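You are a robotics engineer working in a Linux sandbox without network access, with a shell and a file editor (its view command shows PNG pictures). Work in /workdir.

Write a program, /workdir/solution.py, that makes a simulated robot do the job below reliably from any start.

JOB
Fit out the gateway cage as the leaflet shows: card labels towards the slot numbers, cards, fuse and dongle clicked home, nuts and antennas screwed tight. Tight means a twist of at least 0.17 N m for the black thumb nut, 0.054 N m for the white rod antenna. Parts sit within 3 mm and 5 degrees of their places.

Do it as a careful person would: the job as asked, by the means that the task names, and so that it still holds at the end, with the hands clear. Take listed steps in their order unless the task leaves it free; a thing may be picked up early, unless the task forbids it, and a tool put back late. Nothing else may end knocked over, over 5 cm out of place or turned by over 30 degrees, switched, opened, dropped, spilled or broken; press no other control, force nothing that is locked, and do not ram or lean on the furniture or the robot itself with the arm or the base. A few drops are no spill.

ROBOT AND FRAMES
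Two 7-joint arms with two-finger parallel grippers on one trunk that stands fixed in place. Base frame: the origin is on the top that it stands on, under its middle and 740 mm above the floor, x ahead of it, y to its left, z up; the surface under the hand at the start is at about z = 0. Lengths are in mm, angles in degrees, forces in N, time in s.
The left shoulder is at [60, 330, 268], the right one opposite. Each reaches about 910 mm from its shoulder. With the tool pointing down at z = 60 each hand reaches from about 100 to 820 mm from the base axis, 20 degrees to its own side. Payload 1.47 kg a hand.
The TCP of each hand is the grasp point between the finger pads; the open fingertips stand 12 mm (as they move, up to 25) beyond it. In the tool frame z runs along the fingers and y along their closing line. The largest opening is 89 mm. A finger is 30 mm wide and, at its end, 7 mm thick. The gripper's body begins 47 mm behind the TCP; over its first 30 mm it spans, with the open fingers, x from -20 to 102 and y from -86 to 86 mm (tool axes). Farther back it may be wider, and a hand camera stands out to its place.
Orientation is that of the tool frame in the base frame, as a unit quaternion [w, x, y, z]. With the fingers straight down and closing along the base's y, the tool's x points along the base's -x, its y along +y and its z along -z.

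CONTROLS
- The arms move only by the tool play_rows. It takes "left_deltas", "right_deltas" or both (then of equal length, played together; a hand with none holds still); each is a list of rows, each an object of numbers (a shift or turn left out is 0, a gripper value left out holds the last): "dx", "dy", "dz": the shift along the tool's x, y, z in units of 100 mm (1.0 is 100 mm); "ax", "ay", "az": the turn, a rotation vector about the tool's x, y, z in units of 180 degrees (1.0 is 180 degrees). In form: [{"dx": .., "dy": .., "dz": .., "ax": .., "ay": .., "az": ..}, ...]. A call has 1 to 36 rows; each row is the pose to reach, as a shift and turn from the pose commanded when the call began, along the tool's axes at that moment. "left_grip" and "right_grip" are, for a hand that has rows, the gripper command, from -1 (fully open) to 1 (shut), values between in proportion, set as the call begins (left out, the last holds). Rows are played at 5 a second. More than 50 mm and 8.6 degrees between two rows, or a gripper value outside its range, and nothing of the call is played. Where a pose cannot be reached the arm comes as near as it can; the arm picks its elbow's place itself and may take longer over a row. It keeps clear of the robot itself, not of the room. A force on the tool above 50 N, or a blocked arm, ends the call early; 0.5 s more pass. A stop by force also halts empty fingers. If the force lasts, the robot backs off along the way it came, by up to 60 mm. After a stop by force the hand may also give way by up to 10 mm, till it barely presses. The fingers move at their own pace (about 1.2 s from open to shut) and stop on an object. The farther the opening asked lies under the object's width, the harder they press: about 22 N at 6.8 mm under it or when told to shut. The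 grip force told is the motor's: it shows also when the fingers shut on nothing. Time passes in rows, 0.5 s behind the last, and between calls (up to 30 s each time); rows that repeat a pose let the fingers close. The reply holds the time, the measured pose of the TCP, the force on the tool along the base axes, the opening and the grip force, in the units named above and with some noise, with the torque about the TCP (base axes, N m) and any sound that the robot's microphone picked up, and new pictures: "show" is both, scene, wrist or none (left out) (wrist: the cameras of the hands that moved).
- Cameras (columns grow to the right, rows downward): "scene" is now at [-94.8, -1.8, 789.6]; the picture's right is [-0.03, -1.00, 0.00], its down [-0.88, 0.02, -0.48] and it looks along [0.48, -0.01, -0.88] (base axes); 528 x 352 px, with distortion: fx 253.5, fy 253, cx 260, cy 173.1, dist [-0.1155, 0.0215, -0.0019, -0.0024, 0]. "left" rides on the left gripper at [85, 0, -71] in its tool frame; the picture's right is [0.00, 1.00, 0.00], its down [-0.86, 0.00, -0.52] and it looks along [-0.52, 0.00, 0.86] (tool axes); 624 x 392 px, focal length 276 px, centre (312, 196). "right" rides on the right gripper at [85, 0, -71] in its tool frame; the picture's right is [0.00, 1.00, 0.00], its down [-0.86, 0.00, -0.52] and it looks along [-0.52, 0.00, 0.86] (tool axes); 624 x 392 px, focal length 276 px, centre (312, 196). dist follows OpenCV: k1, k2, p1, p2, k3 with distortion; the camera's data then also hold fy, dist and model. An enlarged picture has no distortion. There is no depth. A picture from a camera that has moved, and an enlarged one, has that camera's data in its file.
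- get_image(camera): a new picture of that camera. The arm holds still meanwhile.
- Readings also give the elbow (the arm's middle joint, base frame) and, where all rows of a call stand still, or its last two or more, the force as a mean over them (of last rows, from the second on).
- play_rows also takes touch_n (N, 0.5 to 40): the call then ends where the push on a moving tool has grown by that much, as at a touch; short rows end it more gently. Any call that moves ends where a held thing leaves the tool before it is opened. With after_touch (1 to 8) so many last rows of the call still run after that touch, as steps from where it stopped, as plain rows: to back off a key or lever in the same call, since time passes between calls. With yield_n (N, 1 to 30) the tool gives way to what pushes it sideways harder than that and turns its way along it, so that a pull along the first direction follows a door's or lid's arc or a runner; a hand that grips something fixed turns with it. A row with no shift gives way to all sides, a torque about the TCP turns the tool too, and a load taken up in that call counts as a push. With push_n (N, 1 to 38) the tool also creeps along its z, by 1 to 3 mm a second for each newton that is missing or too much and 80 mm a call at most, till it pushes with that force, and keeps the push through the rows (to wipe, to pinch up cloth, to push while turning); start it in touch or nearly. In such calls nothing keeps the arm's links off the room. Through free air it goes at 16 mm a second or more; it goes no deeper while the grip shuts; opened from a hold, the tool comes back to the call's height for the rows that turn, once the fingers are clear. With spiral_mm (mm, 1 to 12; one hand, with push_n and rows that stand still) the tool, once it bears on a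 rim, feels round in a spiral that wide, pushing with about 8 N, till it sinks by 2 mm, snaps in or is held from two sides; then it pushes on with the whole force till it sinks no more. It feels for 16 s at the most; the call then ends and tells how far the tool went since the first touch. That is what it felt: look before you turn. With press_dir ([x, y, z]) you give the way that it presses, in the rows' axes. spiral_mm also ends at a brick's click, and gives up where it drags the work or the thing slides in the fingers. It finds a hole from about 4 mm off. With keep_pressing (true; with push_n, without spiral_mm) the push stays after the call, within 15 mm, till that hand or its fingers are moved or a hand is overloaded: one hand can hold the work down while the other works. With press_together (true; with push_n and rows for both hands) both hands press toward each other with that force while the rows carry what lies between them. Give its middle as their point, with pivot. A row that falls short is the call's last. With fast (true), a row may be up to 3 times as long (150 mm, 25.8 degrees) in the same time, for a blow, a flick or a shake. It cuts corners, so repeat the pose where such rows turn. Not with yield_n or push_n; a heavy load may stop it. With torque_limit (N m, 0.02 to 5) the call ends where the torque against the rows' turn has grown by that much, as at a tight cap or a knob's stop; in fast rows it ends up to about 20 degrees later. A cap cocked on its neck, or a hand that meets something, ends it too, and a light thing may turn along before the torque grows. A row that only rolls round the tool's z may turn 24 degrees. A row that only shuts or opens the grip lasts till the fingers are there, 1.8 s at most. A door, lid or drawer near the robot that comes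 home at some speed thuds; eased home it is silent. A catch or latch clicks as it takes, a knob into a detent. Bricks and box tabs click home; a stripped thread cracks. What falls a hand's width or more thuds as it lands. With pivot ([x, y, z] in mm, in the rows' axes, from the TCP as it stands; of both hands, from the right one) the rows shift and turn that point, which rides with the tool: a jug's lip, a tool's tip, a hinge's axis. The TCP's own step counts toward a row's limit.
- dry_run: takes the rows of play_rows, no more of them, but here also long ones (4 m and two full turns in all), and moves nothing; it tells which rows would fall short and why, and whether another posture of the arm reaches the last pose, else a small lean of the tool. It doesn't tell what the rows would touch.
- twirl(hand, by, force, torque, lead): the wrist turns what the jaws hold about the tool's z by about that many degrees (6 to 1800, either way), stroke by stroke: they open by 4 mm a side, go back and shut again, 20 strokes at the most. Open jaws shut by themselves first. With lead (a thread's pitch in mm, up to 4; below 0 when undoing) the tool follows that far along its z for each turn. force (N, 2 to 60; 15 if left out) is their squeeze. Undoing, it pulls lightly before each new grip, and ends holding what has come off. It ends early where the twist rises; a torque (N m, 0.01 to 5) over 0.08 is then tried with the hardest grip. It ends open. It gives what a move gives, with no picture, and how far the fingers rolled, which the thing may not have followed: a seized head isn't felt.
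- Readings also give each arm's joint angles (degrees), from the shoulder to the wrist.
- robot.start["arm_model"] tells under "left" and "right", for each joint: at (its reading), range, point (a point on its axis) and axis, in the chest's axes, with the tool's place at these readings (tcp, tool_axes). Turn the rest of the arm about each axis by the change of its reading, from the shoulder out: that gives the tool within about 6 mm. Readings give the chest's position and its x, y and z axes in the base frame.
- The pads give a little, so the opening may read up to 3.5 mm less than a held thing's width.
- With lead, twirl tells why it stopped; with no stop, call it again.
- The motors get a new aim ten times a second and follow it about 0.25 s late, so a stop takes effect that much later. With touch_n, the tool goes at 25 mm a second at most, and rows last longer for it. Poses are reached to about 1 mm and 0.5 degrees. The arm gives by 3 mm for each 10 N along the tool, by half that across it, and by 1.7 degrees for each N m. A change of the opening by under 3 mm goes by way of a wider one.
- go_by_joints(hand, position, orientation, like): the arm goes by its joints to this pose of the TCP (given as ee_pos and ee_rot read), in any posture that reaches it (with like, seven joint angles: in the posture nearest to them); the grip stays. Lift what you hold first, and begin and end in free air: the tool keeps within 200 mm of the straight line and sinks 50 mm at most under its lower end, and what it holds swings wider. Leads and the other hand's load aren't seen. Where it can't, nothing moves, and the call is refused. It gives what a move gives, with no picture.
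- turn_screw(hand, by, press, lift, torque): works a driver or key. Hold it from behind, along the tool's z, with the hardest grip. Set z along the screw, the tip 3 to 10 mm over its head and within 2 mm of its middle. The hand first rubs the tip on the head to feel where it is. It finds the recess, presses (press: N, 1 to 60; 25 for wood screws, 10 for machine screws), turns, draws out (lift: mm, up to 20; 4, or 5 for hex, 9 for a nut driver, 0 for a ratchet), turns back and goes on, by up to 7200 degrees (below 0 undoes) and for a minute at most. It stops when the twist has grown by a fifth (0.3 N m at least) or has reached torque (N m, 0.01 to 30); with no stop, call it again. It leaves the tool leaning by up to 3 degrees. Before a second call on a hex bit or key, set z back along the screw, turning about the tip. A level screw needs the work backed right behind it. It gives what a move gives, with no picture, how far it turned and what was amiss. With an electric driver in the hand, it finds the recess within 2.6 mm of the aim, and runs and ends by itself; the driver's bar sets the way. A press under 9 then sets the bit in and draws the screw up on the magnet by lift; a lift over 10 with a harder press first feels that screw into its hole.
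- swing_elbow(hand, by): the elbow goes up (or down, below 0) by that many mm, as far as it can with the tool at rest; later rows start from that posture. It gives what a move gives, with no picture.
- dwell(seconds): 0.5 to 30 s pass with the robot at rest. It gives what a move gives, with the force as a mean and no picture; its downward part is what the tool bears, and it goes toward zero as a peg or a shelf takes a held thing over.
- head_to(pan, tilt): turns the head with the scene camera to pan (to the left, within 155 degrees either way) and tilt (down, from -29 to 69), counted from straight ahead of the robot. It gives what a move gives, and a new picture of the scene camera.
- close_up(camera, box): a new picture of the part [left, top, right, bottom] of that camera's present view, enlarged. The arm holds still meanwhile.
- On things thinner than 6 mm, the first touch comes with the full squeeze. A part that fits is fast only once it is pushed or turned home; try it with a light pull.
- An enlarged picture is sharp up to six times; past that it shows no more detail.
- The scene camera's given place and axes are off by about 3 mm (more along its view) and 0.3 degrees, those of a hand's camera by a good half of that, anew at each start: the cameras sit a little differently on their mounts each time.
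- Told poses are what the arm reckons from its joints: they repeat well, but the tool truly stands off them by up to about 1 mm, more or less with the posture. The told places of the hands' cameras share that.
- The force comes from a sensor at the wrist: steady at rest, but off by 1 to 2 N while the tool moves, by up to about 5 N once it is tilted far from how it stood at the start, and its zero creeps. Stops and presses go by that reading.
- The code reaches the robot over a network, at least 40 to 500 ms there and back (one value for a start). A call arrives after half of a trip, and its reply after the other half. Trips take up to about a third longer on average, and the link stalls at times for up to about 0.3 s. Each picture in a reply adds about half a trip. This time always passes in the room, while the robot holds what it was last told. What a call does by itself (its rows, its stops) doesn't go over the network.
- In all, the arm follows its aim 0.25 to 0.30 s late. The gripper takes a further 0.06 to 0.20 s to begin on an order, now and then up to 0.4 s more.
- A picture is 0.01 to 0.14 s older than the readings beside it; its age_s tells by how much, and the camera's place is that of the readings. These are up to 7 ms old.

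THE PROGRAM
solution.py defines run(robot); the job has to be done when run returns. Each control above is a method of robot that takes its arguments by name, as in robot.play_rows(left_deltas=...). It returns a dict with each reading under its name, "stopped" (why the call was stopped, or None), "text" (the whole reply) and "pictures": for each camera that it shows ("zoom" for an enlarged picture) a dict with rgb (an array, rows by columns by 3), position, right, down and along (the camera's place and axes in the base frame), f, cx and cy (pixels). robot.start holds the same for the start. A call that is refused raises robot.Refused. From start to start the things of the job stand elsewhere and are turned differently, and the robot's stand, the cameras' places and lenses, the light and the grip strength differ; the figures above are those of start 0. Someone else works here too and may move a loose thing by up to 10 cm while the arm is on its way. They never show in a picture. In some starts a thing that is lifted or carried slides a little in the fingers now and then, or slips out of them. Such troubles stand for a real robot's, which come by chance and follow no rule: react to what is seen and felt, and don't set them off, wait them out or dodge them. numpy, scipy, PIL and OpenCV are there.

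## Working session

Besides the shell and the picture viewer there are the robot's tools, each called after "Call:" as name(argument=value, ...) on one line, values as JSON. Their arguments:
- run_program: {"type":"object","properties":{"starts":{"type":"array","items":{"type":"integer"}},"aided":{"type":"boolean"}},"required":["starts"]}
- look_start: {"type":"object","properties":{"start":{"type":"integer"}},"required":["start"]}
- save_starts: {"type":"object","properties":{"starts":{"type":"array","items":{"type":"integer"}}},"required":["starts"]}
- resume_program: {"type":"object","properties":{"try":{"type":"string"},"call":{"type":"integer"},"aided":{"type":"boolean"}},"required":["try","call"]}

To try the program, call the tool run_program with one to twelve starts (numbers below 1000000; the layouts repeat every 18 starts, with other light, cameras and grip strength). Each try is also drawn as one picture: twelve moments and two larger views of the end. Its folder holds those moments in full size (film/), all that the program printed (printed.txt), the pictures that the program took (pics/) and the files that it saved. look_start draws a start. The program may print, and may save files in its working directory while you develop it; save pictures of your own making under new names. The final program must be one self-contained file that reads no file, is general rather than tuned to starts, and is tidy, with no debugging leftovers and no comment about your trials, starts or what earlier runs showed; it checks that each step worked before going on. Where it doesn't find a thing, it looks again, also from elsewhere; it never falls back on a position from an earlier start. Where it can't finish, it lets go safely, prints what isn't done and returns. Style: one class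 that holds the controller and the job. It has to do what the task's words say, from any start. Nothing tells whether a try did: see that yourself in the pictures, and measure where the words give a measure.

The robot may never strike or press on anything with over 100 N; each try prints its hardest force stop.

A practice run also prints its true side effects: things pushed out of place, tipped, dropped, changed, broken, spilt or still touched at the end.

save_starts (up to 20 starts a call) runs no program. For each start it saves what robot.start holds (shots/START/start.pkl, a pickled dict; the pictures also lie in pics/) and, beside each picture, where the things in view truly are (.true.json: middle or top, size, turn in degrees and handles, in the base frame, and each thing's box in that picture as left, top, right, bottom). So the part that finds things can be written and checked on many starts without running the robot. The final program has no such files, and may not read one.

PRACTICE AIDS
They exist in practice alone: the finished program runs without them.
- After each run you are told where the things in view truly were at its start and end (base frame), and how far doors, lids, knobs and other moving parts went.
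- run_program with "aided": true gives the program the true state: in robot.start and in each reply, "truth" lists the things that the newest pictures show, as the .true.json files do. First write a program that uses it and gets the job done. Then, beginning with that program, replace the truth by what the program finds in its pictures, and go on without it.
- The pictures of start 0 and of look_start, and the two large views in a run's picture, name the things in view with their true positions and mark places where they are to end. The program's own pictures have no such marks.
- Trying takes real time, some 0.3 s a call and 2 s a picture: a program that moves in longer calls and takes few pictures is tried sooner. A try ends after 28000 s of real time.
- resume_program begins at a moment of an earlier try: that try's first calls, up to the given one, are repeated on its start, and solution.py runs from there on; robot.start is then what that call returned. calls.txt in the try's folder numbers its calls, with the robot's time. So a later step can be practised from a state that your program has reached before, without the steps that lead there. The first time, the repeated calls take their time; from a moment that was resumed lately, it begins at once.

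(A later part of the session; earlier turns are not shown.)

```bash
cd /workdir; cat src/40_handling.py
```

```text
    # ------------------------------------------------------------ choosing grasps

    def seat_of(self, thing):
        return self.cage.pose @ thing.seat

    def fitting_cost(self, hand, thing, grasps, widths):
        """How awkward it is to set a thing into its seat with each grasp; infinite where it can't be done."""
        tools = self.seat_of(thing) @ like_turns(thing.kind, 45)[:, None] @ grasps
        others = self.surroundings(thing)
        room = np.array([gap(hands_at(turned, widths, 7), others, 4) for turned in tools])
        cost = np.where(room > 0.8, 3 * (4 - room), np.inf)
        free = tools[room > 0.8]
        cost[room > 0.8] += self.postures(hand, np.array([free, shift(z=110) @ free]))[1].max(0).min(-1)
        return cost.min(0)

    def final_costs(self, hand, thing):
        """The same for all the grasps that a thing has; on its thread it has to be held along its axis."""
        grasps = grasps_of(thing.kind)
        cost, distinct = grasps.final.copy(), grasps.poses[:len(grasps.final)]
        if self.on_thread(thing):
            cost[slant(distinct) + norm(distinct[:, :2, 3]) > 1] = np.inf
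        index = np.flatnonzero(np.isfinite(cost))
        cost[index] += self.fitting_cost(hand, thing, grasps.poses[index], grasps.width[index])
        return np.resize(cost, len(grasps.poses))

    def pick_options(self, thing):
        """Ways to grasp a thing with either hand, best first by the cost of all that has to follow.

        The more tries have failed, the more is left to chance.
        """
        grasps, others, found = grasps_of(thing.kind), self.surroundings(thing), []
        finals = {hand: self.final_costs(hand, thing) for hand in HANDS}
        tools, chance = thing.pose @ grasps.poses, 10 * max(thing.tries - 2, 0)
        cost = grasps.cost + 0.008 * slant(tools) ** 2 + tools[:, :3, Z] @ self.random.normal(0, chance, 3)
        for failed in thing.failed:
            cost += 40 * np.exp(-np.add(*apart(failed, tools)) / 20)
        least = cost + np.minimum(np.minimum(*finals.values()), HANDOVER + 15)
        order = np.flatnonzero(slant(tools) < 62)
        order = order[np.argsort(least[order])]
        stroke = turn(Z, np.arange(0, 151 if self.on_thread(thing) else 1, 25))
        load = joined([hand_boxes(16), *moved(stroke[1:] @ shift(z=20), grown(hand_boxes(16)[-5:], [3, 3, 25]))])
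        for first in range(0, len(order), 600):
            index = order[first:first + 600]
            if found and found[0].cost < least[index[0]] + 20:
                break
            spares = np.array([14, 6])
            room = np.array([gap(hands_at(tools[index], grasps.width[index], spare, 25), others, 5) for spare in spares])
            cramped = np.where(room > 0.7, (5 - room) ** 2 + 14 - spares[:, None], np.inf)
            free = np.isfinite(cramped.min(0))
            index, spare, cramped = index[free], spares[cramped.argmin(0)[free]], cramped.min(0)[free]
            before = tools[index] @ shift(z=-STANDOFF)
            chains = np.stack([shift(z=np.maximum(CRUISE + 35 - before[:, Z, 3], 25)) @ before, tools[index],
                               shift(z=max(CRUISE - foot(thing.shape, thing.pose), 50)) @ tools[index]], 1)
            chains = np.hstack([chains, tools[index, None] @ stroke[2::2]])
            for hand in HANDS if len(index) else ():
                onward = finals[hand][index]
                if not self.in_line(thing):
                    passing = passing_costs(grasps, index[onward > HANDOVER], finals[OTHER[hand]])[index]
                    onward = np.minimum(onward, np.minimum(HANDOVER + passing, REGRASP + 0.8 * slant(grasps.poses[index])))
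                penalty = cost[index] + cramped + onward + 3 * chance * (hand == HANDS[thing.tries % 2])
                for option in itertools.islice(self.options(hand, chains, penalty, load), 40):
                    option.grasp = one_grasp(grasps, index[option.index], spare[option.index])
                    found.append(option)
            found.sort(key=lambda option: option.cost)
        return found

    def second_grasps(self, giver):
        """The best grasps, each from another direction, that a held thing leaves free for the other hand to fit it with."""
        held = self.held[giver]
        grasps = grasps_of(held.thing.kind)
        cost = grasps.cost + self.final_costs(OTHER[giver], held.thing)
        index = np.flatnonzero(np.isfinite(cost))
        cost[index] += sharing_costs(grasps, index, inv(held.mount), held.width)
        index = np.argsort(cost)[:np.isfinite(cost).sum()]
        firsts = np.unique(grasps.poses[index, :3, :3].round(1) + 0.0, axis=0, return_index=True)[1]
        return [Record(**vars(one_grasp(grasps, k, 10)), cost=cost[k]) for k in index[np.sort(firsts)][:8]]

    def meetings(self, giver):
        """Yields postures in which both hands can be at the held thing, low over a clear part of the table."""
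        taker, held, grasps = OTHER[giver], self.held[giver], self.second_grasps(giver)
        fixed = joined([self.surroundings(), CLUTTER])
        spots = np.array([shift(x, y, z) for x in (220, 290, 360, 430) for y in range(-200, 201, 100) for z in (190, 250)])
        over_cage = 120 - gap(moved(spots, boxes((-1, 1, -1, 1, -300, 0))), moved(self.cage.pose, CAGE.solid), 120)
        aims = np.array([turn(Z, heading + (-90 if giver == "left" else 90)) @ turn(Y, 90 + dip) @ turn(Z, roll)
                         for heading in (-35, 0, 35) for dip in (25, 45, 65) for roll in range(0, 360, 30)])
        tools = (spots[:, None] @ aims).reshape(-1, 4, 4)
        cost = self.postures(giver, tools)[1].min(-1) + np.repeat(0.2 * over_cage + 0.1 * spots[:, Z, 3], len(aims))
        cost[lowest_point(moved(tools, self.load_boxes(giver))) < CRUISE - 8] = np.inf
        index = np.argsort(cost)[:1000]
        takes = (tools[index] @ held.mount)[:, None] @ np.array([grasp.pose for grasp in grasps]).reshape(-1, 4, 4)
        cost = cost[index, None] + self.postures(taker, takes)[1].min(-1) + [grasp.cost for grasp in grasps]
        for flat in np.argsort(cost, axis=None)[:min(np.isfinite(cost).sum(), 300)]:
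            i, k = np.unravel_index(flat, cost.shape)
            give, take = tools[index[i]], takes[i, k]
            giving = next(self.options(giver, np.array([[give, give @ shift(z=-60)]])), None)
            if giving:
                around = joined([fixed, self.arm_boxes(giver, giving.joints[0])[0]])
                chain = np.array([[take @ shift(z=-50), take]])
                taking = next(self.options(taker, chain, 0, hand_boxes(grasps[k].opening), around), None)
                if taking:
                    yield giving, taking, grasps[k]

    def ready_to_fit(self, hand):
        held = self.held[hand]
        grasp = inv(held.mount) @ shift(z=-0.8)
        return slant(grasp) < 56 and self.fitting_cost(hand, held.thing, grasp[None], held.width)[0] < np.inf

    # ------------------------------------------------------------ picking up, handing over, putting down

    def grasp(self, thing, views):
        """Takes hold of a thing where the views show it; gives the hand, or None if there is no way to it."""
        for option in self.pick_options(thing)[:80:8]:
            hand, grasp = option.hand, option.grasp
            self.park(OTHER[hand])
            self.grip(hand, grasp.opening)
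            if self.travel(hand, option.joints[0]):
                thing.failed.append(thing.pose @ grasp.pose)
                self.insist(self.glide(hand, thing.pose @ grasp.pose @ shift(z=-STANDOFF), pace=10, touch_n=8))
                self.last_look(hand, thing, views)
                self.seize(hand, thing, grasp)
                thing.failed.pop()
                return hand
        return None

    def last_look(self, hand, thing, views):
        """Makes sure, from just before a grasp, that the thing is still where the views showed it."""
        view, before = self.view_thing(hand, thing, any_colour=True), thing.pose
        thing.pose = self.judge(thing, views + [view], (3, 3, 3, 3, 3, 3), (2, 1, 0.5)).pose
        result = self.judge(thing, [view], (0.5, 0.5, 0.5, 0.5, 0.5, 0.5), (1, 0.5, 0.3))
        if result.total > 30 and result.score < 0.3 or max(apart(before, result.pose)) > 15:
            raise RuntimeError(f"the {thing.name} has moved")
        thing.pose = result.pose

    def seize(self, hand, thing, grasp):
        goal = thing.pose @ grasp.pose
        self.insist(self.glide(hand, goal @ shift(z=8 - STANDOFF), touch_n=8))
        idle = self.force(hand)[Z]
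        stopped = self.glide(hand, goal, pace=3, touch_n=5)["stopped"]
        if max(apart(self.tool(hand), goal)) > 3:
            self.draw_back(hand, STANDOFF)
            raise RuntimeError(f"the fingers didn't get round the {thing.name}")
        if stopped:
            self.draw_back(hand, 1)
        elif apart(self.tool(hand), goal)[0] > 0.5:
            self.glide(hand, goal)
        self.grip(hand, 0)
        if not max(grasp.width - 4, EMPTY) < self.opening(hand) < max(grasp.width + 2.5, 7):
            self.grip(hand, grasp.opening)
            self.draw_back(hand, STANDOFF)
            raise RuntimeError(f"the fingers missed the {thing.name}")
        error = untwist(inv(self.tool(hand)) @ goal) * [1, 0, 1, 0, 1, 0]
        self.held[hand] = Record(thing=thing, mount=twist(error) @ inv(grasp.settled), width=grasp.width, idle=idle)

    def draw_back(self, hand, distance):
        self.glide(hand, self.tool(hand) @ shift(z=-distance), pace=10)

    def let_go(self, hand, back):
        """Opens the fingers a little and draws them back along themselves."""
        held, self.held[hand] = self.held[hand], None
        held.thing.pose = self.tool(hand) @ held.mount
        self.grip(hand, held.width + 8)
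        self.draw_back(hand, back)

    def tug(self, hand, heaviest=np.inf):
        """Lifts the held thing a little and tells whether it came; if it is caught, sets it back and lets go."""
        held, start = self.held[hand], self.tool(hand)
        stopped = self.glide(hand, shift(z=10) @ start, pace=4, rest=3, touch_n=6)["stopped"]
        caught = stopped or held.idle - self.force(hand)[Z] > heaviest
        if caught:
            self.glide(hand, start, pace=3, touch_n=10)
            self.let_go(hand, STANDOFF)
        return not caught

    def lift(self, hand):
        """Lifts what a hand has grasped, unless it is caught: a standing card on its tray, another part on the cage."""
        thing = self.held[hand].thing
        thing.lifted = True
        standing = "card" in thing.kind and thing.pose[Z, Z] > 0.9
        if not self.tug(hand, HEAVIEST if standing else np.inf):
            if standing:
                self.pry_loose(hand, thing)
            else:
                self.cage_moved = True
            raise RuntimeError(f"the {thing.name} was caught and has to be grasped anew")
        self.insist(self.glide(hand, shift(z=30) @ self.tool(hand), pace=4, touch_n=20))
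        self.rise(hand)
        self.check_hold(hand)

    def pry_loose(self, hand, thing):
        """Frees a card from a tray's rim by tilting it to its free side under a light pull, and lays it down."""
        tray = min(self.trays, key=lambda tray: np.inf if tray.pose is None else apart(tray.pose, thing.pose)[0])
        room = gap(moved(thing.pose @ shift(8 * np.array(SIDES), 0, 8), thing.shape.solid), self.surroundings(thing))
        edge = thing.pose @ shift(z=-CAGE_DEPTH)
        step, utmost = edge @ turn(Y, SIDES[room.argmax()] * np.array([2, 30])) @ inv(edge)
        across = shift(z=5) @ turn(Z, [90, -90]) @ turn(X, 180) @ shift(z=-fingertip(HANDLE_WIDTH))
        self.rise(hand)
        option = self.take_up(self.options(hand, np.array([shift(z=60), np.eye(4), utmost]) @ thing.pose @ across[:, None]))
        if not (option and tray.pose is not None and self.hold_tray_down(tray, option)):
            raise RuntimeError(f"there is no way to free the {thing.name}")
        pose = across[option.index]
        self.seize(hand, thing, Record(pose=pose, settled=pose, width=HANDLE_WIDTH, opening=self.opening(hand)))
        for _ in range(18):
            reply = self.glide(hand, step @ self.tool(hand), pace=1, push_n=6, press_dir=self.tool(hand)[Z, :3].tolist())
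            strain = norm(self.force(hand))
            loose = foot(thing.shape, self.tool(hand) @ self.held[hand].mount) - edge[Z, 3] > 8 + 2 * strain
            if loose or strain > 33 or reply["stopped"]:
                break
        if not loose:
            self.glide(hand, option.poses[1], pace=3, touch_n=35)
            self.let_go(hand, STANDOFF)
        self.draw_back(OTHER[hand], 150)
        self.free_hands()
        if not self.inspect(tray):
            self.search_table()

    def hold_tray_down(self, tray, work):
        """Presses the idle hand's fingertips on a tray, near the other one's work; tells whether it did."""
        hand = OTHER[work.hand]
        spots = tray.pose @ shift(*np.mgrid[-100:101:20, -105:106:15], 16).reshape(-1, 1, 4, 4)
        tools = np.vstack(spots @ [turn(Z, heading) @ turn(Y, 180 - tilt) @ turn(Z, roll) @ shift(z=-fingertip(0))
                                   for heading in range(0, 360, 45) for tilt in (8, 20) for roll in (0, 90, 270)])
        busy = joined(part for joints in work.joints for part in self.arm_boxes(work.hand, joints))
        others = joined([self.surroundings(), busy])
        tools = tools[np.concatenate([gap(hands_at(some, 0, 0, 50), others, 5) for some in np.array_split(tools, 12)]) > 3]
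        cost = 0.5 * norm(tools[:, :2, 3] - work.poses[1, :2, 3]) + slant(tools)
        self.grip(hand, 0)
        option = self.take_up(self.options(hand, np.stack([tools @ shift(z=-150), tools], 1), cost,
                                           obstacles=joined([others, CLUTTER]), most=20000))
        if option:
            self.insist(self.glide(hand, option.poses[1], pace=10, touch_n=6))
            self.glide(hand, shift(z=-15) @ option.poses[1], pace=2, touch_n=4)
            self.press(hand, 29, keep_pressing=True)
        return bool(option)

    def check_hold(self, hand):
        """Sees how a thing now sits in the fingers, in which it may have slid downhill and swung."""
        held = self.held[hand]
        thing = held.thing
        thing.pose = self.tool(hand) @ held.mount
        held.view = self.view_thing(hand, thing, 8, any_colour=True)
        tool, others = self.tool(hand), self.surroundings(part="opaque")
        proof = evidence(thing.shape, [held.view])
        downhill = shift(z=fingertip(held.width) - 8) @ turn(Y, np.degrees(np.arctan2(-tool[Z, X], -tool[Z, Z])))

        def attempt(slide, across, scales):
            mount = downhill @ slide @ inv(downhill) @ held.mount
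            return fit(thing.shape, tool @ mount, proof, others, (across, 0.3, 2, 0.7, 5, 2), scales, 1500, inv(mount) @ downhill)

        best = attempt(np.eye(4), 0.05 if thing.kind in SMALL else 1, (1.5, 0.7, 0.3, 0.2))
        if best.score < 0.7:
            slides = [shift(z=z) @ turn(Y, angle) for z in (0, 5, 10) for angle in (0, -8, 8, -18, 18, -30, 30)]
            best = max([best] + [attempt(slide, 0.5, (4, 2, 1, 0.5, 0.2)) for slide in slides],
                       key=lambda result: result.score + 0.08 * (result is best))
        if best.score < 0.4:
            raise RuntimeError(f"the {thing.name} isn't in the fingers as it should be")
        thing.pose = self.right_way_round(thing, best.pose, proof, others)
        held.mount = inv(tool) @ thing.pose

    def hand_over(self, giver):
        """Passes a thing to the other hand, in a grasp to fit it with; gives that hand."""
        taker, thing = OTHER[giver], self.held[giver].thing
        for giving, taking, grasp in itertools.islice(self.meetings(giver), 0, 20, 5):
            if self.travel(giver, giving.joints[0]):
                self.grip(taker, grasp.opening)
                if self.travel(taker, taking.joints[0]):
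                    break
        else:
            raise RuntimeError(f"the {thing.name} has to be grasped anew")
        self.check_hold(giver)
        self.insist(self.glide(taker, thing.pose @ grasp.pose @ shift(z=-STANDOFF), touch_n=8))
        self.last_look(taker, thing, [self.held[giver].view])
        self.seize(taker, thing, grasp)
        self.let_go(giver, 60)
        self.park(giver)
        self.check_hold(taker)
        return taker

    def resting_lean(self, hand):
        """How to hold the tool to lay its thing down: as upright as the thing can rest, else in the nearest way."""
        held = self.held[hand]
        kind = held.thing.kind
        leans = np.vstack([turn(Y, side * tilt) @ like_turns(kind) @ inv(held.mount)
                           for tilt, _ in rests(kind)[0] if tilt or "card" not in kind for side in SIDES])
        lean = leans[np.argmin(np.maximum(slant(leans) - 52, 0) - 0.01 * (leans @ held.mount)[:, Z, Z] + 1e-5 * slant(leans))]
        lean = twist([0, 0, 0, *unit(np.cross(lean[:3, Z], [0, 0, -1])) * np.radians(max(slant(lean) - 42, 0))]) @ lean
        middle = placed(lean @ held.mount, held.thing.shape.centre[None])[0]
        return shift(*-middle[:2], -lowest_point(moved(lean, self.load_boxes(hand)))) @ lean

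    def put_down(self, hand):
        """Sets the held thing down on a clear part of the table; after failed tries, where both hands reach it."""
        thing, (low, high) = self.held[hand].thing, self.table
        spots = shift(*np.mgrid[low[X] + 140:high[X] - 200:25, low[Y] + 290:high[Y] - 290:25]).reshape(-1, 1, 4, 4)
        spots = np.vstack(spots @ turn(Z, np.arange(0, 360, 90)))
        tools = spots @ self.resting_lean(hand)
        room = gap(moved(tools, self.load_boxes(hand)), self.surroundings()[1:], 60)
        cost = np.where(room > 8, 2 * (60 - room), np.inf)
        cost += np.minimum(self.postures(OTHER[hand], spots @ shift(z=40) @ turn(X, 180))[1].min(-1), 60 * thing.tries)
        self.park(OTHER[hand])
        if not self.take_up(self.options(hand, np.stack([shift(z=CRUISE) @ tools, tools], 1), cost)):
            raise RuntimeError(f"there is no place to put the {thing.name} down")
        self.set_down(hand)

    def set_down(self, hand):
        """Lowers the held thing till it touches, and lets go of it."""
        on_table = shift(z=-lowest_point(moved(self.tool(hand), self.load_boxes(hand)))) @ self.tool(hand)
        if not self.glide(hand, shift(z=10) @ on_table, pace=6, touch_n=5)["stopped"]:
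            self.glide(hand, shift(z=-15) @ on_table, pace=1.5, touch_n=3)
        self.let_go(hand, STANDOFF)
        self.rise(hand)

    def move_aside(self, thing):
        hand = self.grasp(thing, self.locate(thing))
        if hand:
            self.lift(hand)
            self.put_down(hand)
        return bool(hand)

    def neighbours(self, thing, lift):
        """The loose parts with how near they come to a thing that is lifted that much, the nearest first."""
        body = moved(shift(z=lift) @ thing.pose, thing.shape.opaque)[None]
        return sorted(((gap(body, moved(other.pose, other.shape.opaque))[0], other) for other in self.steps
                       if other.pose is not None and other is not thing), key=lambda pair: pair[0])
```

```bash
cd /workdir; cat src/50_fitting.py
```

```text
    # ------------------------------------------------------------ fitting the parts

    def nearest_seat(self, thing):
        """A thing's seat, turned the way that is nearest to how the thing now stands."""
        seat = self.seat_of(thing)
        if thing.kind in ROUND:
            local = levelled(inv(seat) @ thing.pose)
            return seat @ shift(*-local[:2, 3]) @ local
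        seats = seat @ like_turns(thing.kind)
        return seats[apart(thing.pose, seats)[1].argmin()]

    def in_line(self, thing):
        """Whether a thing is already on its way into its seat."""
        error = untwist(inv(self.nearest_seat(thing)) @ thing.pose)
        return norm(error[:2]) < 3 and np.degrees(norm(error[3:])) < 5 and -4 < error[Z] < thing.entry - 1

    def on_thread(self, thing):
        return thing.kind in TIGHT and self.in_line(thing)

    def height(self, hand):
        """How high the held thing stands over its seat."""
        held = self.held[hand]
        return (inv(self.seat_of(held.thing)) @ self.tool(hand) @ held.mount)[Z, 3]

    def tool_for(self, hand, height):
        """The tool's pose that holds the thing at a height over its seat."""
        held = self.held[hand]
        held.thing.pose = self.tool(hand) @ held.mount
        return self.nearest_seat(held.thing) @ shift(z=height) @ inv(held.mount)

    def lower(self, hand, height, **options):
        """Takes the held thing straight to a height over its seat."""
        return self.glide(hand, shift(z=height - self.height(hand)) @ self.tool(hand), **options)

    def press(self, hand, force, **options):
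        """Presses straight down."""
        return self.play(hand, np.zeros((4, 6)), push_n=force, press_dir=(-self.tool(hand)[Z, :3]).tolist(), **options)

    def sight_cage(self, hand):
        """Sees anew, past what the hand holds, where the cage stands."""
        view, held = self.view_thing(hand, self.cage), self.held[hand]
        if held:
            view.blockers = joined([view.blockers, moved(self.tool(hand) @ held.mount, grown(held.thing.shape.solid, 1))])
        result = self.judge(self.cage, [view], (3, 3, 0.2, 0.05, 0.05, 3), (4, 2, 1, 0.5, 0.25))
        self.cage_moved = result.score < 0.38
        if self.cage_moved:
            raise RuntimeError("the cage isn't where it was")
        self.cage.pose = levelled(result.pose)

    def carry_over(self, hand):
        """Carries the held thing to high over its seat."""
        held = self.held[hand]
        tools = self.seat_of(held.thing) @ like_turns(held.thing.kind) @ inv(held.mount)
        room = gap(hands_at(tools, held.width, 8), self.surroundings(), 4)
        tools, room = tools[room > 0], room[room > 0]
        lift = np.maximum(CRUISE - lowest_point(moved(tools, self.load_boxes(hand))), held.thing.entry + 20)
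        self.park(OTHER[hand])
        self.rise(hand)
        if not self.take_up(self.options(hand, np.stack([shift(z=lift) @ tools, tools], 1), 10 * (4 - room))):
            raise RuntimeError(f"there is no way to the seat of the {held.thing.name}")

    def line_up(self, hand):
        """Brings the held thing to just over its seat, by sight."""
        entry = self.held[hand].thing.entry
        self.carry_over(hand)
        for _ in range(5):
            self.check_hold(hand)
            self.sight_cage(hand)
            goal = self.tool_for(hand, entry + 4)
            distance, angle = apart(self.tool(hand), goal)
            if angle > 20:
                self.carry_over(hand)
            elif max(distance, angle) > 1.5:
                self.insist(self.glide(hand, goal, pace=8, touch_n=6))
            else:
                self.settle(hand, goal)
                return
        raise RuntimeError(f"the {self.held[hand].thing.name} couldn't be lined up")

    def enter(self, hand):
        """Lowers the held thing into its guides, or onto its stud, feeling for the way if it meets a rim."""
        thing = self.held[hand].thing
        thing.clicked = False
        inside = thing.entry - min(thing.entry / 4, 7)
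        self.lower(hand, thing.entry - 9, pace=1.5, touch_n=4)
        if self.height(hand) > inside:
            self.press(hand, 8, spiral_mm=3.5)
        if self.height(hand) > inside + 0.5:
            self.press(hand, 1)
            self.tug(hand)
            raise RuntimeError(f"the {thing.name} didn't find its way in")

    def push_home(self, hand):
        """Presses the held thing into its seat, harder each time till it has clicked and lies on it."""
        thing = self.held[hand].thing
        self.lower(hand, 0, pace=4, touch_n=7)
        for force in (6, 12, 17, 22, 26, 30, 36):
            self.press(hand, force)
            home = self.height(hand) < 2 and (thing.kind in UNLATCHED or thing.clicked and force > 15)
            if home:
                break
        self.press(hand, 1)
        if not (home or thing.clicked):
            raise RuntimeError(f"the {thing.name} didn't go home")
        self.let_go(hand, 25)

    def screw_tight(self, hand):
        """Runs the thing that stands on its thread down, and turns it tight."""
        held = self.held[hand]
        thing, needed = held.thing, TIGHT[held.thing.kind]
        axis = inv(self.seat_of(thing)) @ self.tool(hand)
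        if norm(axis[:2, 3]) > 5 or slant(axis) > 7:
            self.let_go(hand, 25)
            raise RuntimeError(f"the {thing.name} isn't held along its thread")
        self.press(hand, 3)
        self.held[hand] = None
        for _ in range(6):
            seated = self.call("twirl", hand=hand, by=1800, lead=PITCH[thing.kind], torque=1.4 * needed)["stopped"]
            too_low = max((self.seat_of(thing) - self.tool(hand) @ held.mount)[Z, 3], 0)
            self.glide(hand, shift(z=too_low) @ self.tool(hand) @ turn(Z, -45 if seated else 0))
            thing.pose = self.tool(hand) @ held.mount
            tight = seated and self.last_turn(hand, 1.5 * needed) > 1.1 * needed
            self.grip(hand, held.width + 8)
            if tight:
                break
        self.draw_back(hand, 25)
        if not tight:
            raise RuntimeError(f"the {thing.name} didn't come tight")

    def last_turn(self, hand, enough):
        """Grips and turns on in small steps till the twist is steadily enough; gives the greatest steady twist."""
        idle, twists, steady = self.state[hand + "_torque"][Z], [0.0] * 4, 0.0
        self.grip(hand, 0)
        while steady < enough and len(twists) < 21:
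            twists.append(self.glide(hand, self.tool(hand) @ turn(Z, 3), rest=2)[hand + "_torque"][Z] - idle)
            steady = max(steady, np.median(twists[-5:]))
        return steady

    def confirm(self, hand, thing):
        """Sees that a thing sits in its place; from then on it is part of the cage."""
        self.rise(hand)
        view = self.view_thing(hand, thing, 25)
        thing.pose = seat = self.nearest_seat(thing)
        result = self.judge(thing, [view], (1, 1, 3, 1, 1, 1), (2, 1, 0.5, 0.3))
        distance, angle = apart(seat, result.pose)
        if result.score < 0.3 or distance > 2.5 or angle > 4:
            raise RuntimeError(f"the {thing.name} doesn't sit in its place")
        self.cage.shape = combined(self.cage.shape, thing.shape, inv(self.cage.pose) @ seat)
        thing.pose, thing.fitted = None, True

    def pick_up(self, thing):
        """Finds and grasps a thing, clearing other parts out of its way; gives the hand."""
        views = self.locate(thing)
        for room, other in self.neighbours(thing, 6):
            if room < 0 and middle_of(other)[Z] > middle_of(thing)[Z] and self.move_aside(other):
                views = self.locate(thing)
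        hand = self.grasp(thing, views)
        if not hand:
            any(self.move_aside(other) for room, other in self.neighbours(thing, 0) if room < 25)
            raise RuntimeError(f"there was no way to grasp the {thing.name}")
        return hand

    def fit_part(self, thing):
        thing.tries += 1
        if self.cage_moved or thing.tries % 4 == 0:
            self.search_table()
        hand = self.pick_up(thing)
        if not self.in_line(thing):
            self.lift(hand)
            if not self.ready_to_fit(hand):
                hand = self.hand_over(hand)
            self.line_up(hand)
            self.enter(hand)
            if thing.kind in TIGHT:
                self.press(hand, 2)
                self.let_go(hand, 25)
                self.rise(hand)
                self.sight_cage(hand)
                hand = self.pick_up(thing)
                if not self.on_thread(thing):
                    self.lift(hand)
                    raise RuntimeError(f"the {thing.name} didn't stay on its thread")
        if thing.kind in TIGHT:
            self.screw_tight(hand)
        else:
            self.push_home(hand)
        self.confirm(hand, thing)

    def free_hands(self):
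        """After a mishap: lifts both hands and puts down what they hold, at the worst right where it is."""
        for unload in (self.put_down, self.put_down, self.set_down):
            for hand in sorted(HANDS, key=lambda hand: self.held[hand] is not None):
                try:
                    if unload != self.set_down:
                        self.rise(hand)
                    if self.held[hand]:
                        unload(hand)
                except (RuntimeError, self.robot.Refused) as trouble:
                    self.say(trouble)

    def persist(self, action, *arguments):
        """Tries an action till it goes through; tells whether it did."""
        for _ in range(ATTEMPTS):
            try:
                action(*arguments)
                return True
            except (RuntimeError, self.robot.Refused) as trouble:
                self.say(trouble)
                self.free_hands()
        return False

    def work(self):
        if self.persist(self.take_stock):
            for thing in self.steps:
                if not (thing.fitted or self.persist(self.fit_part, thing)):
                    break
                self.say(f"the {thing.name} is fitted")
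        for hand in HANDS:
            self.persist(self.park, hand)
        missing = [thing.name for thing in self.steps if not thing.fitted]
        self.say("not done: " + ", ".join(missing) if missing else "the cage is fitted out")


def run(robot):
    CageFitter(robot).work()
```

```bash
cd /workdir; cat src/00_head.py src/10_class.py
```

```text
"""Fits out the gateway cage: fan, filter, seven cards, lock bar, nuts, fuse, dongle, antennas.

Every thing has a model of boxes and cylinders. The models are fitted to the edges in the hand
cameras' pictures, and the same models keep hands and arms clear of the room and of each other.
Poses are 4 x 4 matrices in the base frame (mm); angles are in degrees.
"""
import contextlib
import functools
import itertools
from types import SimpleNamespace as Record

import cv2
import numpy as np
from scipy.sparse.csgraph import dijkstra
from scipy.spatial import cKDTree
from scipy.spatial.transform import Rotation

X, Y, Z = 0, 1, 2
HANDS = ("left", "right")
OTHER = {"left": "right", "right": "left"}


# ---------------------------------------------------------------- geometry

def shift(x=0.0, y=0.0, z=0.0):
    x, y, z = np.broadcast_arrays(x, y, z)
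    pose = np.tile(np.eye(4), x.shape + (1, 1))
    pose[..., :3, 3] = np.stack([x, y, z], -1)
    return pose


def turn(axis, degrees):
    angle = np.radians(degrees)
    i, j = (axis + 1) % 3, (axis + 2) % 3
    pose = np.tile(np.eye(4), np.shape(angle) + (1, 1))
    pose[..., i, i] = pose[..., j, j] = np.cos(angle)
    pose[..., j, i] = np.sin(angle)
    pose[..., i, j] = -np.sin(angle)
    return pose


def twist(step):
    """The pose of a shift and a rotation vector (radians)."""
    step = np.asarray(step, float)
    pose = shift(*np.moveaxis(step[..., :3], -1, 0))
    pose[..., :3, :3] = Rotation.from_rotvec(step[..., 3:]).as_matrix()
    return pose


def untwist(pose):
    return np.concatenate([pose[..., :3, 3], Rotation.from_matrix(pose[..., :3, :3]).as_rotvec()], -1)


def inv(pose):
    return np.linalg.inv(pose)


def norm(vectors):
    return np.linalg.norm(vectors, axis=-1)


def unit(vectors):
    return vectors / np.maximum(norm(vectors), 1e-9)[..., None]


def dot(a, b):
    return np.einsum("...i,...i->...", a, b)


def rotated(pose, vectors):
    return vectors @ np.swapaxes(pose[..., :3, :3], -1, -2)


def placed(pose, points):
    return rotated(pose, points) + pose[..., None, :3, 3]


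def apart(a, b):
    """Distance and angle between two poses."""
    step = untwist(inv(a) @ b)
    return norm(step[..., :3]), np.degrees(norm(step[..., 3:]))


def boxes(*spans):
    """Boxes from (x0, x1, y0, y1, z0, z1); each is 3 x 5: three axes, centre, half size."""
    spans = np.array(spans, float).reshape(-1, 3, 2)
    out = np.zeros((len(spans), 3, 5))
    out[..., :3] = np.eye(3)
    out[..., 3] = spans.mean(-1)
    out[..., 4] = abs(spans[..., 1] - spans[..., 0]) / 2
    return out


def moved(pose, solid):
    out = pose[..., None, :3, :3] @ solid
    out[..., 3] += pose[..., None, :3, 3]
    out[..., 4] = solid[..., 4]
    return out


def grown(solid, margin):
    return solid + np.reshape(margin, (-1, 1)) * [0, 0, 0, 0, 1]


def joined(solids):
    return np.concatenate(list(solids) or [boxes()], -3)


def gap(many, fixed, reach=30.0):
    """Clearance, capped at reach, between each set of boxes in many and the fixed boxes."""
    fixed = np.broadcast_to(fixed, (len(many),) + fixed.shape[-3:])
    wide_a, wide_b = (dot(abs(s[..., :3]), s[..., None, :, 4]) for s in (many, fixed))
    near = True
    for axis in (X, Y, Z):
        offset = abs(many[:, :, None, axis, 3] - fixed[:, None, :, axis, 3])
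        near = near & (offset < wide_a[:, :, None, axis] + wide_b[:, None, :, axis] + reach)
    which, i, j = np.nonzero(near)
    a, b = many[which, i], fixed[which, j]
    relative = np.swapaxes(a[..., :3], 1, 2) @ np.concatenate([b[..., :3], b[..., 3:4] - a[..., 3:4]], -1)
    r, t, half_a, half_b = relative[..., :3], relative[..., 3], a[..., 4], b[..., 4]
    size, nxt, prv = abs(r), [1, 2, 0], [2, 0, 1]
    faces_a = abs(t) - half_a - dot(size, half_b[:, None])
    faces_b = abs((t[:, None] @ r)[:, 0]) - half_b - (half_a[:, None] @ size)[:, 0]
    edges = (abs(t[:, prv, None] * r[:, nxt] - t[:, nxt, None] * r[:, prv])
             - half_a[:, nxt, None] * size[:, prv] - half_a[:, prv, None] * size[:, nxt]
             - half_b[:, None, nxt] * size[..., prv] - half_b[:, None, prv] * size[..., nxt])
    edges = np.where(size < 0.999, edges / np.sqrt(np.maximum(1 - r * r, 1e-6)), -np.inf)
    out = np.full(len(many), float(reach))
    np.minimum.at(out, which, np.concatenate([faces_a, faces_b, edges.reshape(-1, 9)], 1).max(1))
    return out


def free_share(eye, points, solid):
    """The share of the way from the eye to each of the points that lies before the first box."""
    axes = np.swapaxes(solid[..., :3], 1, 2)
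    start = dot(axes, (eye - solid[..., 3])[:, None]).T.astype(np.float32)
    half = solid[..., 4].T.astype(np.float32)
    rays = (points - eye).astype(np.float32)
    enter, leave = 0.0, 1.0
    for axis in (X, Y, Z):
        pace = 1 / (rays @ axes[:, axis].T.astype(np.float32) + np.float32(1e-12))
        middle, spread = -start[axis] * pace, half[axis] * abs(pace)
        enter, leave = np.maximum(enter, middle - spread), np.minimum(leave, middle + spread)
    return np.where(enter < leave, enter, 1).min(-1, initial=1)


def hidden(eye, points, solid):
    return free_share(eye, points, solid) < 1


# ---------------------------------------------------------------- the robot's own shape

JOINT_AXES = (Z, Y, Z, Y, Z, Y, Z)
JOINT_OFFSETS = np.array([[0, 0, 0], [0, 0, 0], [0, 0, 293], [52.5, 0, 0],
                          [-77.5, 0, 342.5], [0, 0, 0], [-76, 0, 97]])
FLANGE_TO_TCP = shift(z=149.8) @ turn(Z, 180)
RIGHT_LINKS = (boxes((-50, 50, -52, 118, -60, 50)),
               boxes((-48, 48, -46, 118, 0, 155), (-48, 48, -46, 46, 155, 225)),
               boxes((-48, 100, -48, 70, -75, 48)),
               boxes((-100, 45, -102, 48, -45, 60), (-120, -20, -102, 48, 60, 155), (-122, -33, -45, 45, 155, 230)),
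               boxes((-42, 42, -86, 46, -120, 42)),
               boxes((-116, 40, -45, 55, -45, 45), (-116, -36, -40, 40, 45, 97)))
LINKS = {"right": RIGHT_LINKS,
         "left": [moved(shift(y=-2 * link[:, Y, 3]), link[:, None])[:, 0] for link in RIGHT_LINKS]}
COLUMN = boxes((-50, 50, -50, 50, -268, -60), (-62, 62, -62, 62, -268, -255), (-125, -50, -35, 35, -268, -200))
MAST = boxes((-130, 30, -40, 40, 0, 900), (-52, 52, -52, 52, 0, 90), (-40, 76, -28, 28, 80, 115))
PARKED = {"left": np.array([8.0, -32, 0, 72, 0, 115, 0]), "right": np.array([-25.0, -32, 0, 72, 0, 115, 0])}
HAND_CAMERA = shift(85, 0, -71) @ turn(Y, -31.15) @ turn(Z, 90)
WIDE_OPEN, EMPTY = 89.0, 0.8
CLUTTER = boxes((-100, 900, -1200, 1200, 0, 105))
CRUISE = 125.0


def fingertip(opening):
    """How far the fingertips stand beyond the TCP; the fingers swing on 55 mm links."""
    return np.sqrt(55.0 ** 2 - (opening / 2 - 9) ** 2) - 30.5


def finger_boxes(opening):
    y, tip = opening / 2, fingertip(opening)
    one = boxes((-15.5, 15.5, y, y + 7, tip - 42, tip), (-9, 9, y + 7, y + 14, tip - 42, tip - 9),
                (-16, 16, y + 2, y + 20, tip - 66, tip - 39), (-10, 10, y + 18, y + 34, -80, tip - 45),
                (-10, 10, y + 30, min(53 + 0.43 * opening, 87), -80, tip - 52 - 0.1 * opening))
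    return joined([one, moved(turn(Z, 180), one)])


def hand_boxes(opening):
    return joined([finger_boxes(opening),
                   boxes((-27, 27, -53, 53, -80, -47), (-38, 38, -52, 52, -150, -80),
                         (-62, -35, -22, 22, -122, -79), (70, 112, -15, 15, -101, -63),
                         (35, 90, -8, 8, -130, -85))])



# ---------------------------------------------------------------- the job

PLATES = CAGE_TOP + 2.4
STANDOFF = 35.0             # from where the fingers go straight in to a grasp
HANDOVER, REGRASP = 35, 200  # what a handover, and putting down to grasp anew, cost beside a posture's strain
SURE = 0.5                  # the merit of a fit that needs no closer look
FAIR, FAIR_IF_SMALL = 0.33, 0.44  # merits that count as found in a close look
HEAVIEST = 2.0              # N; a card that pulls harder on the hand is caught on something
ATTEMPTS = 11


class CageFitter:
    def __init__(self, robot):
        self.robot, self.state, self.random = robot, dict(robot.start), np.random.default_rng(0)
        self.arms, self.held, self.things = {}, dict.fromkeys(HANDS), []
        for hand in HANDS:
            arm = robot.start["arm_model"][hand]
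            sign = np.sign(arm["axis"][0][Z])
            self.arms[hand] = Record(shoulder=np.add(arm["point"][0], robot.start["chest position"]),
                                     limits=np.array(arm["range"]), signs=np.array([sign, 1] * 3 + [sign]),
                                     camera_error=np.eye(4), gains=None)
        self.room, self.table, self.cage_moved = None, None, False
        self.cage = self.add("cage")
        self.trays = [self.add("tray") for _ in range(2)]
        self.steps = self.leaflet_steps()

    def add(self, kind, seat=None, name=None):
        """Adds a thing to look for; seat is its place in the cage's frame."""
        self.things.append(Record(kind=kind, name=name or kind, shape=SHAPES[kind], seat=seat, pose=None,
                                  entry=ENTRY.get(kind, CAGE_DEPTH), facing=0.0, tries=0, failed=[],
                                  lifted=False, clicked=False, fitted=False))
        return self.things[-1]

    def leaflet_steps(self):
        cards = ((2, "green"), (1, "red"), (4, "black"), (3, "yellow"), (7, "orange"), (6, "blue"), (5, "green"))
        slots = dict(enumerate(SLOTS, 1))
        return [self.add("fan", shift(-77, 0, CAGE_TOP)), self.add("filter", shift(-97, 0, CAGE_TOP)),
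                *[self.add(f"{colour} card", shift(slots[n], 0, CAGE_TOP), f"{colour} card of slot {n}") for n, colour in cards],
                self.add("lock bar", shift(0, STUDS[0][Y], PLATES + 0.3)),
                *[self.add("nut", shift(*stud, PLATES + 8.7), f"nut {n}") for n, stud in enumerate(STUDS, 1)],
                self.add("fuse", shift(slots[1], SOCKET_Y, PLATES)), self.add("dongle", shift(slots[4], SOCKET_Y, PLATES)),
                *[self.add("antenna", shift(slots[n], SOCKET_Y, CAGE_TOP + 5.5), f"antenna of slot {n}") for n in (3, 7)]]

    def say(self, text):
        print(f"{self.state['time']:6.0f} s  {text}")
```

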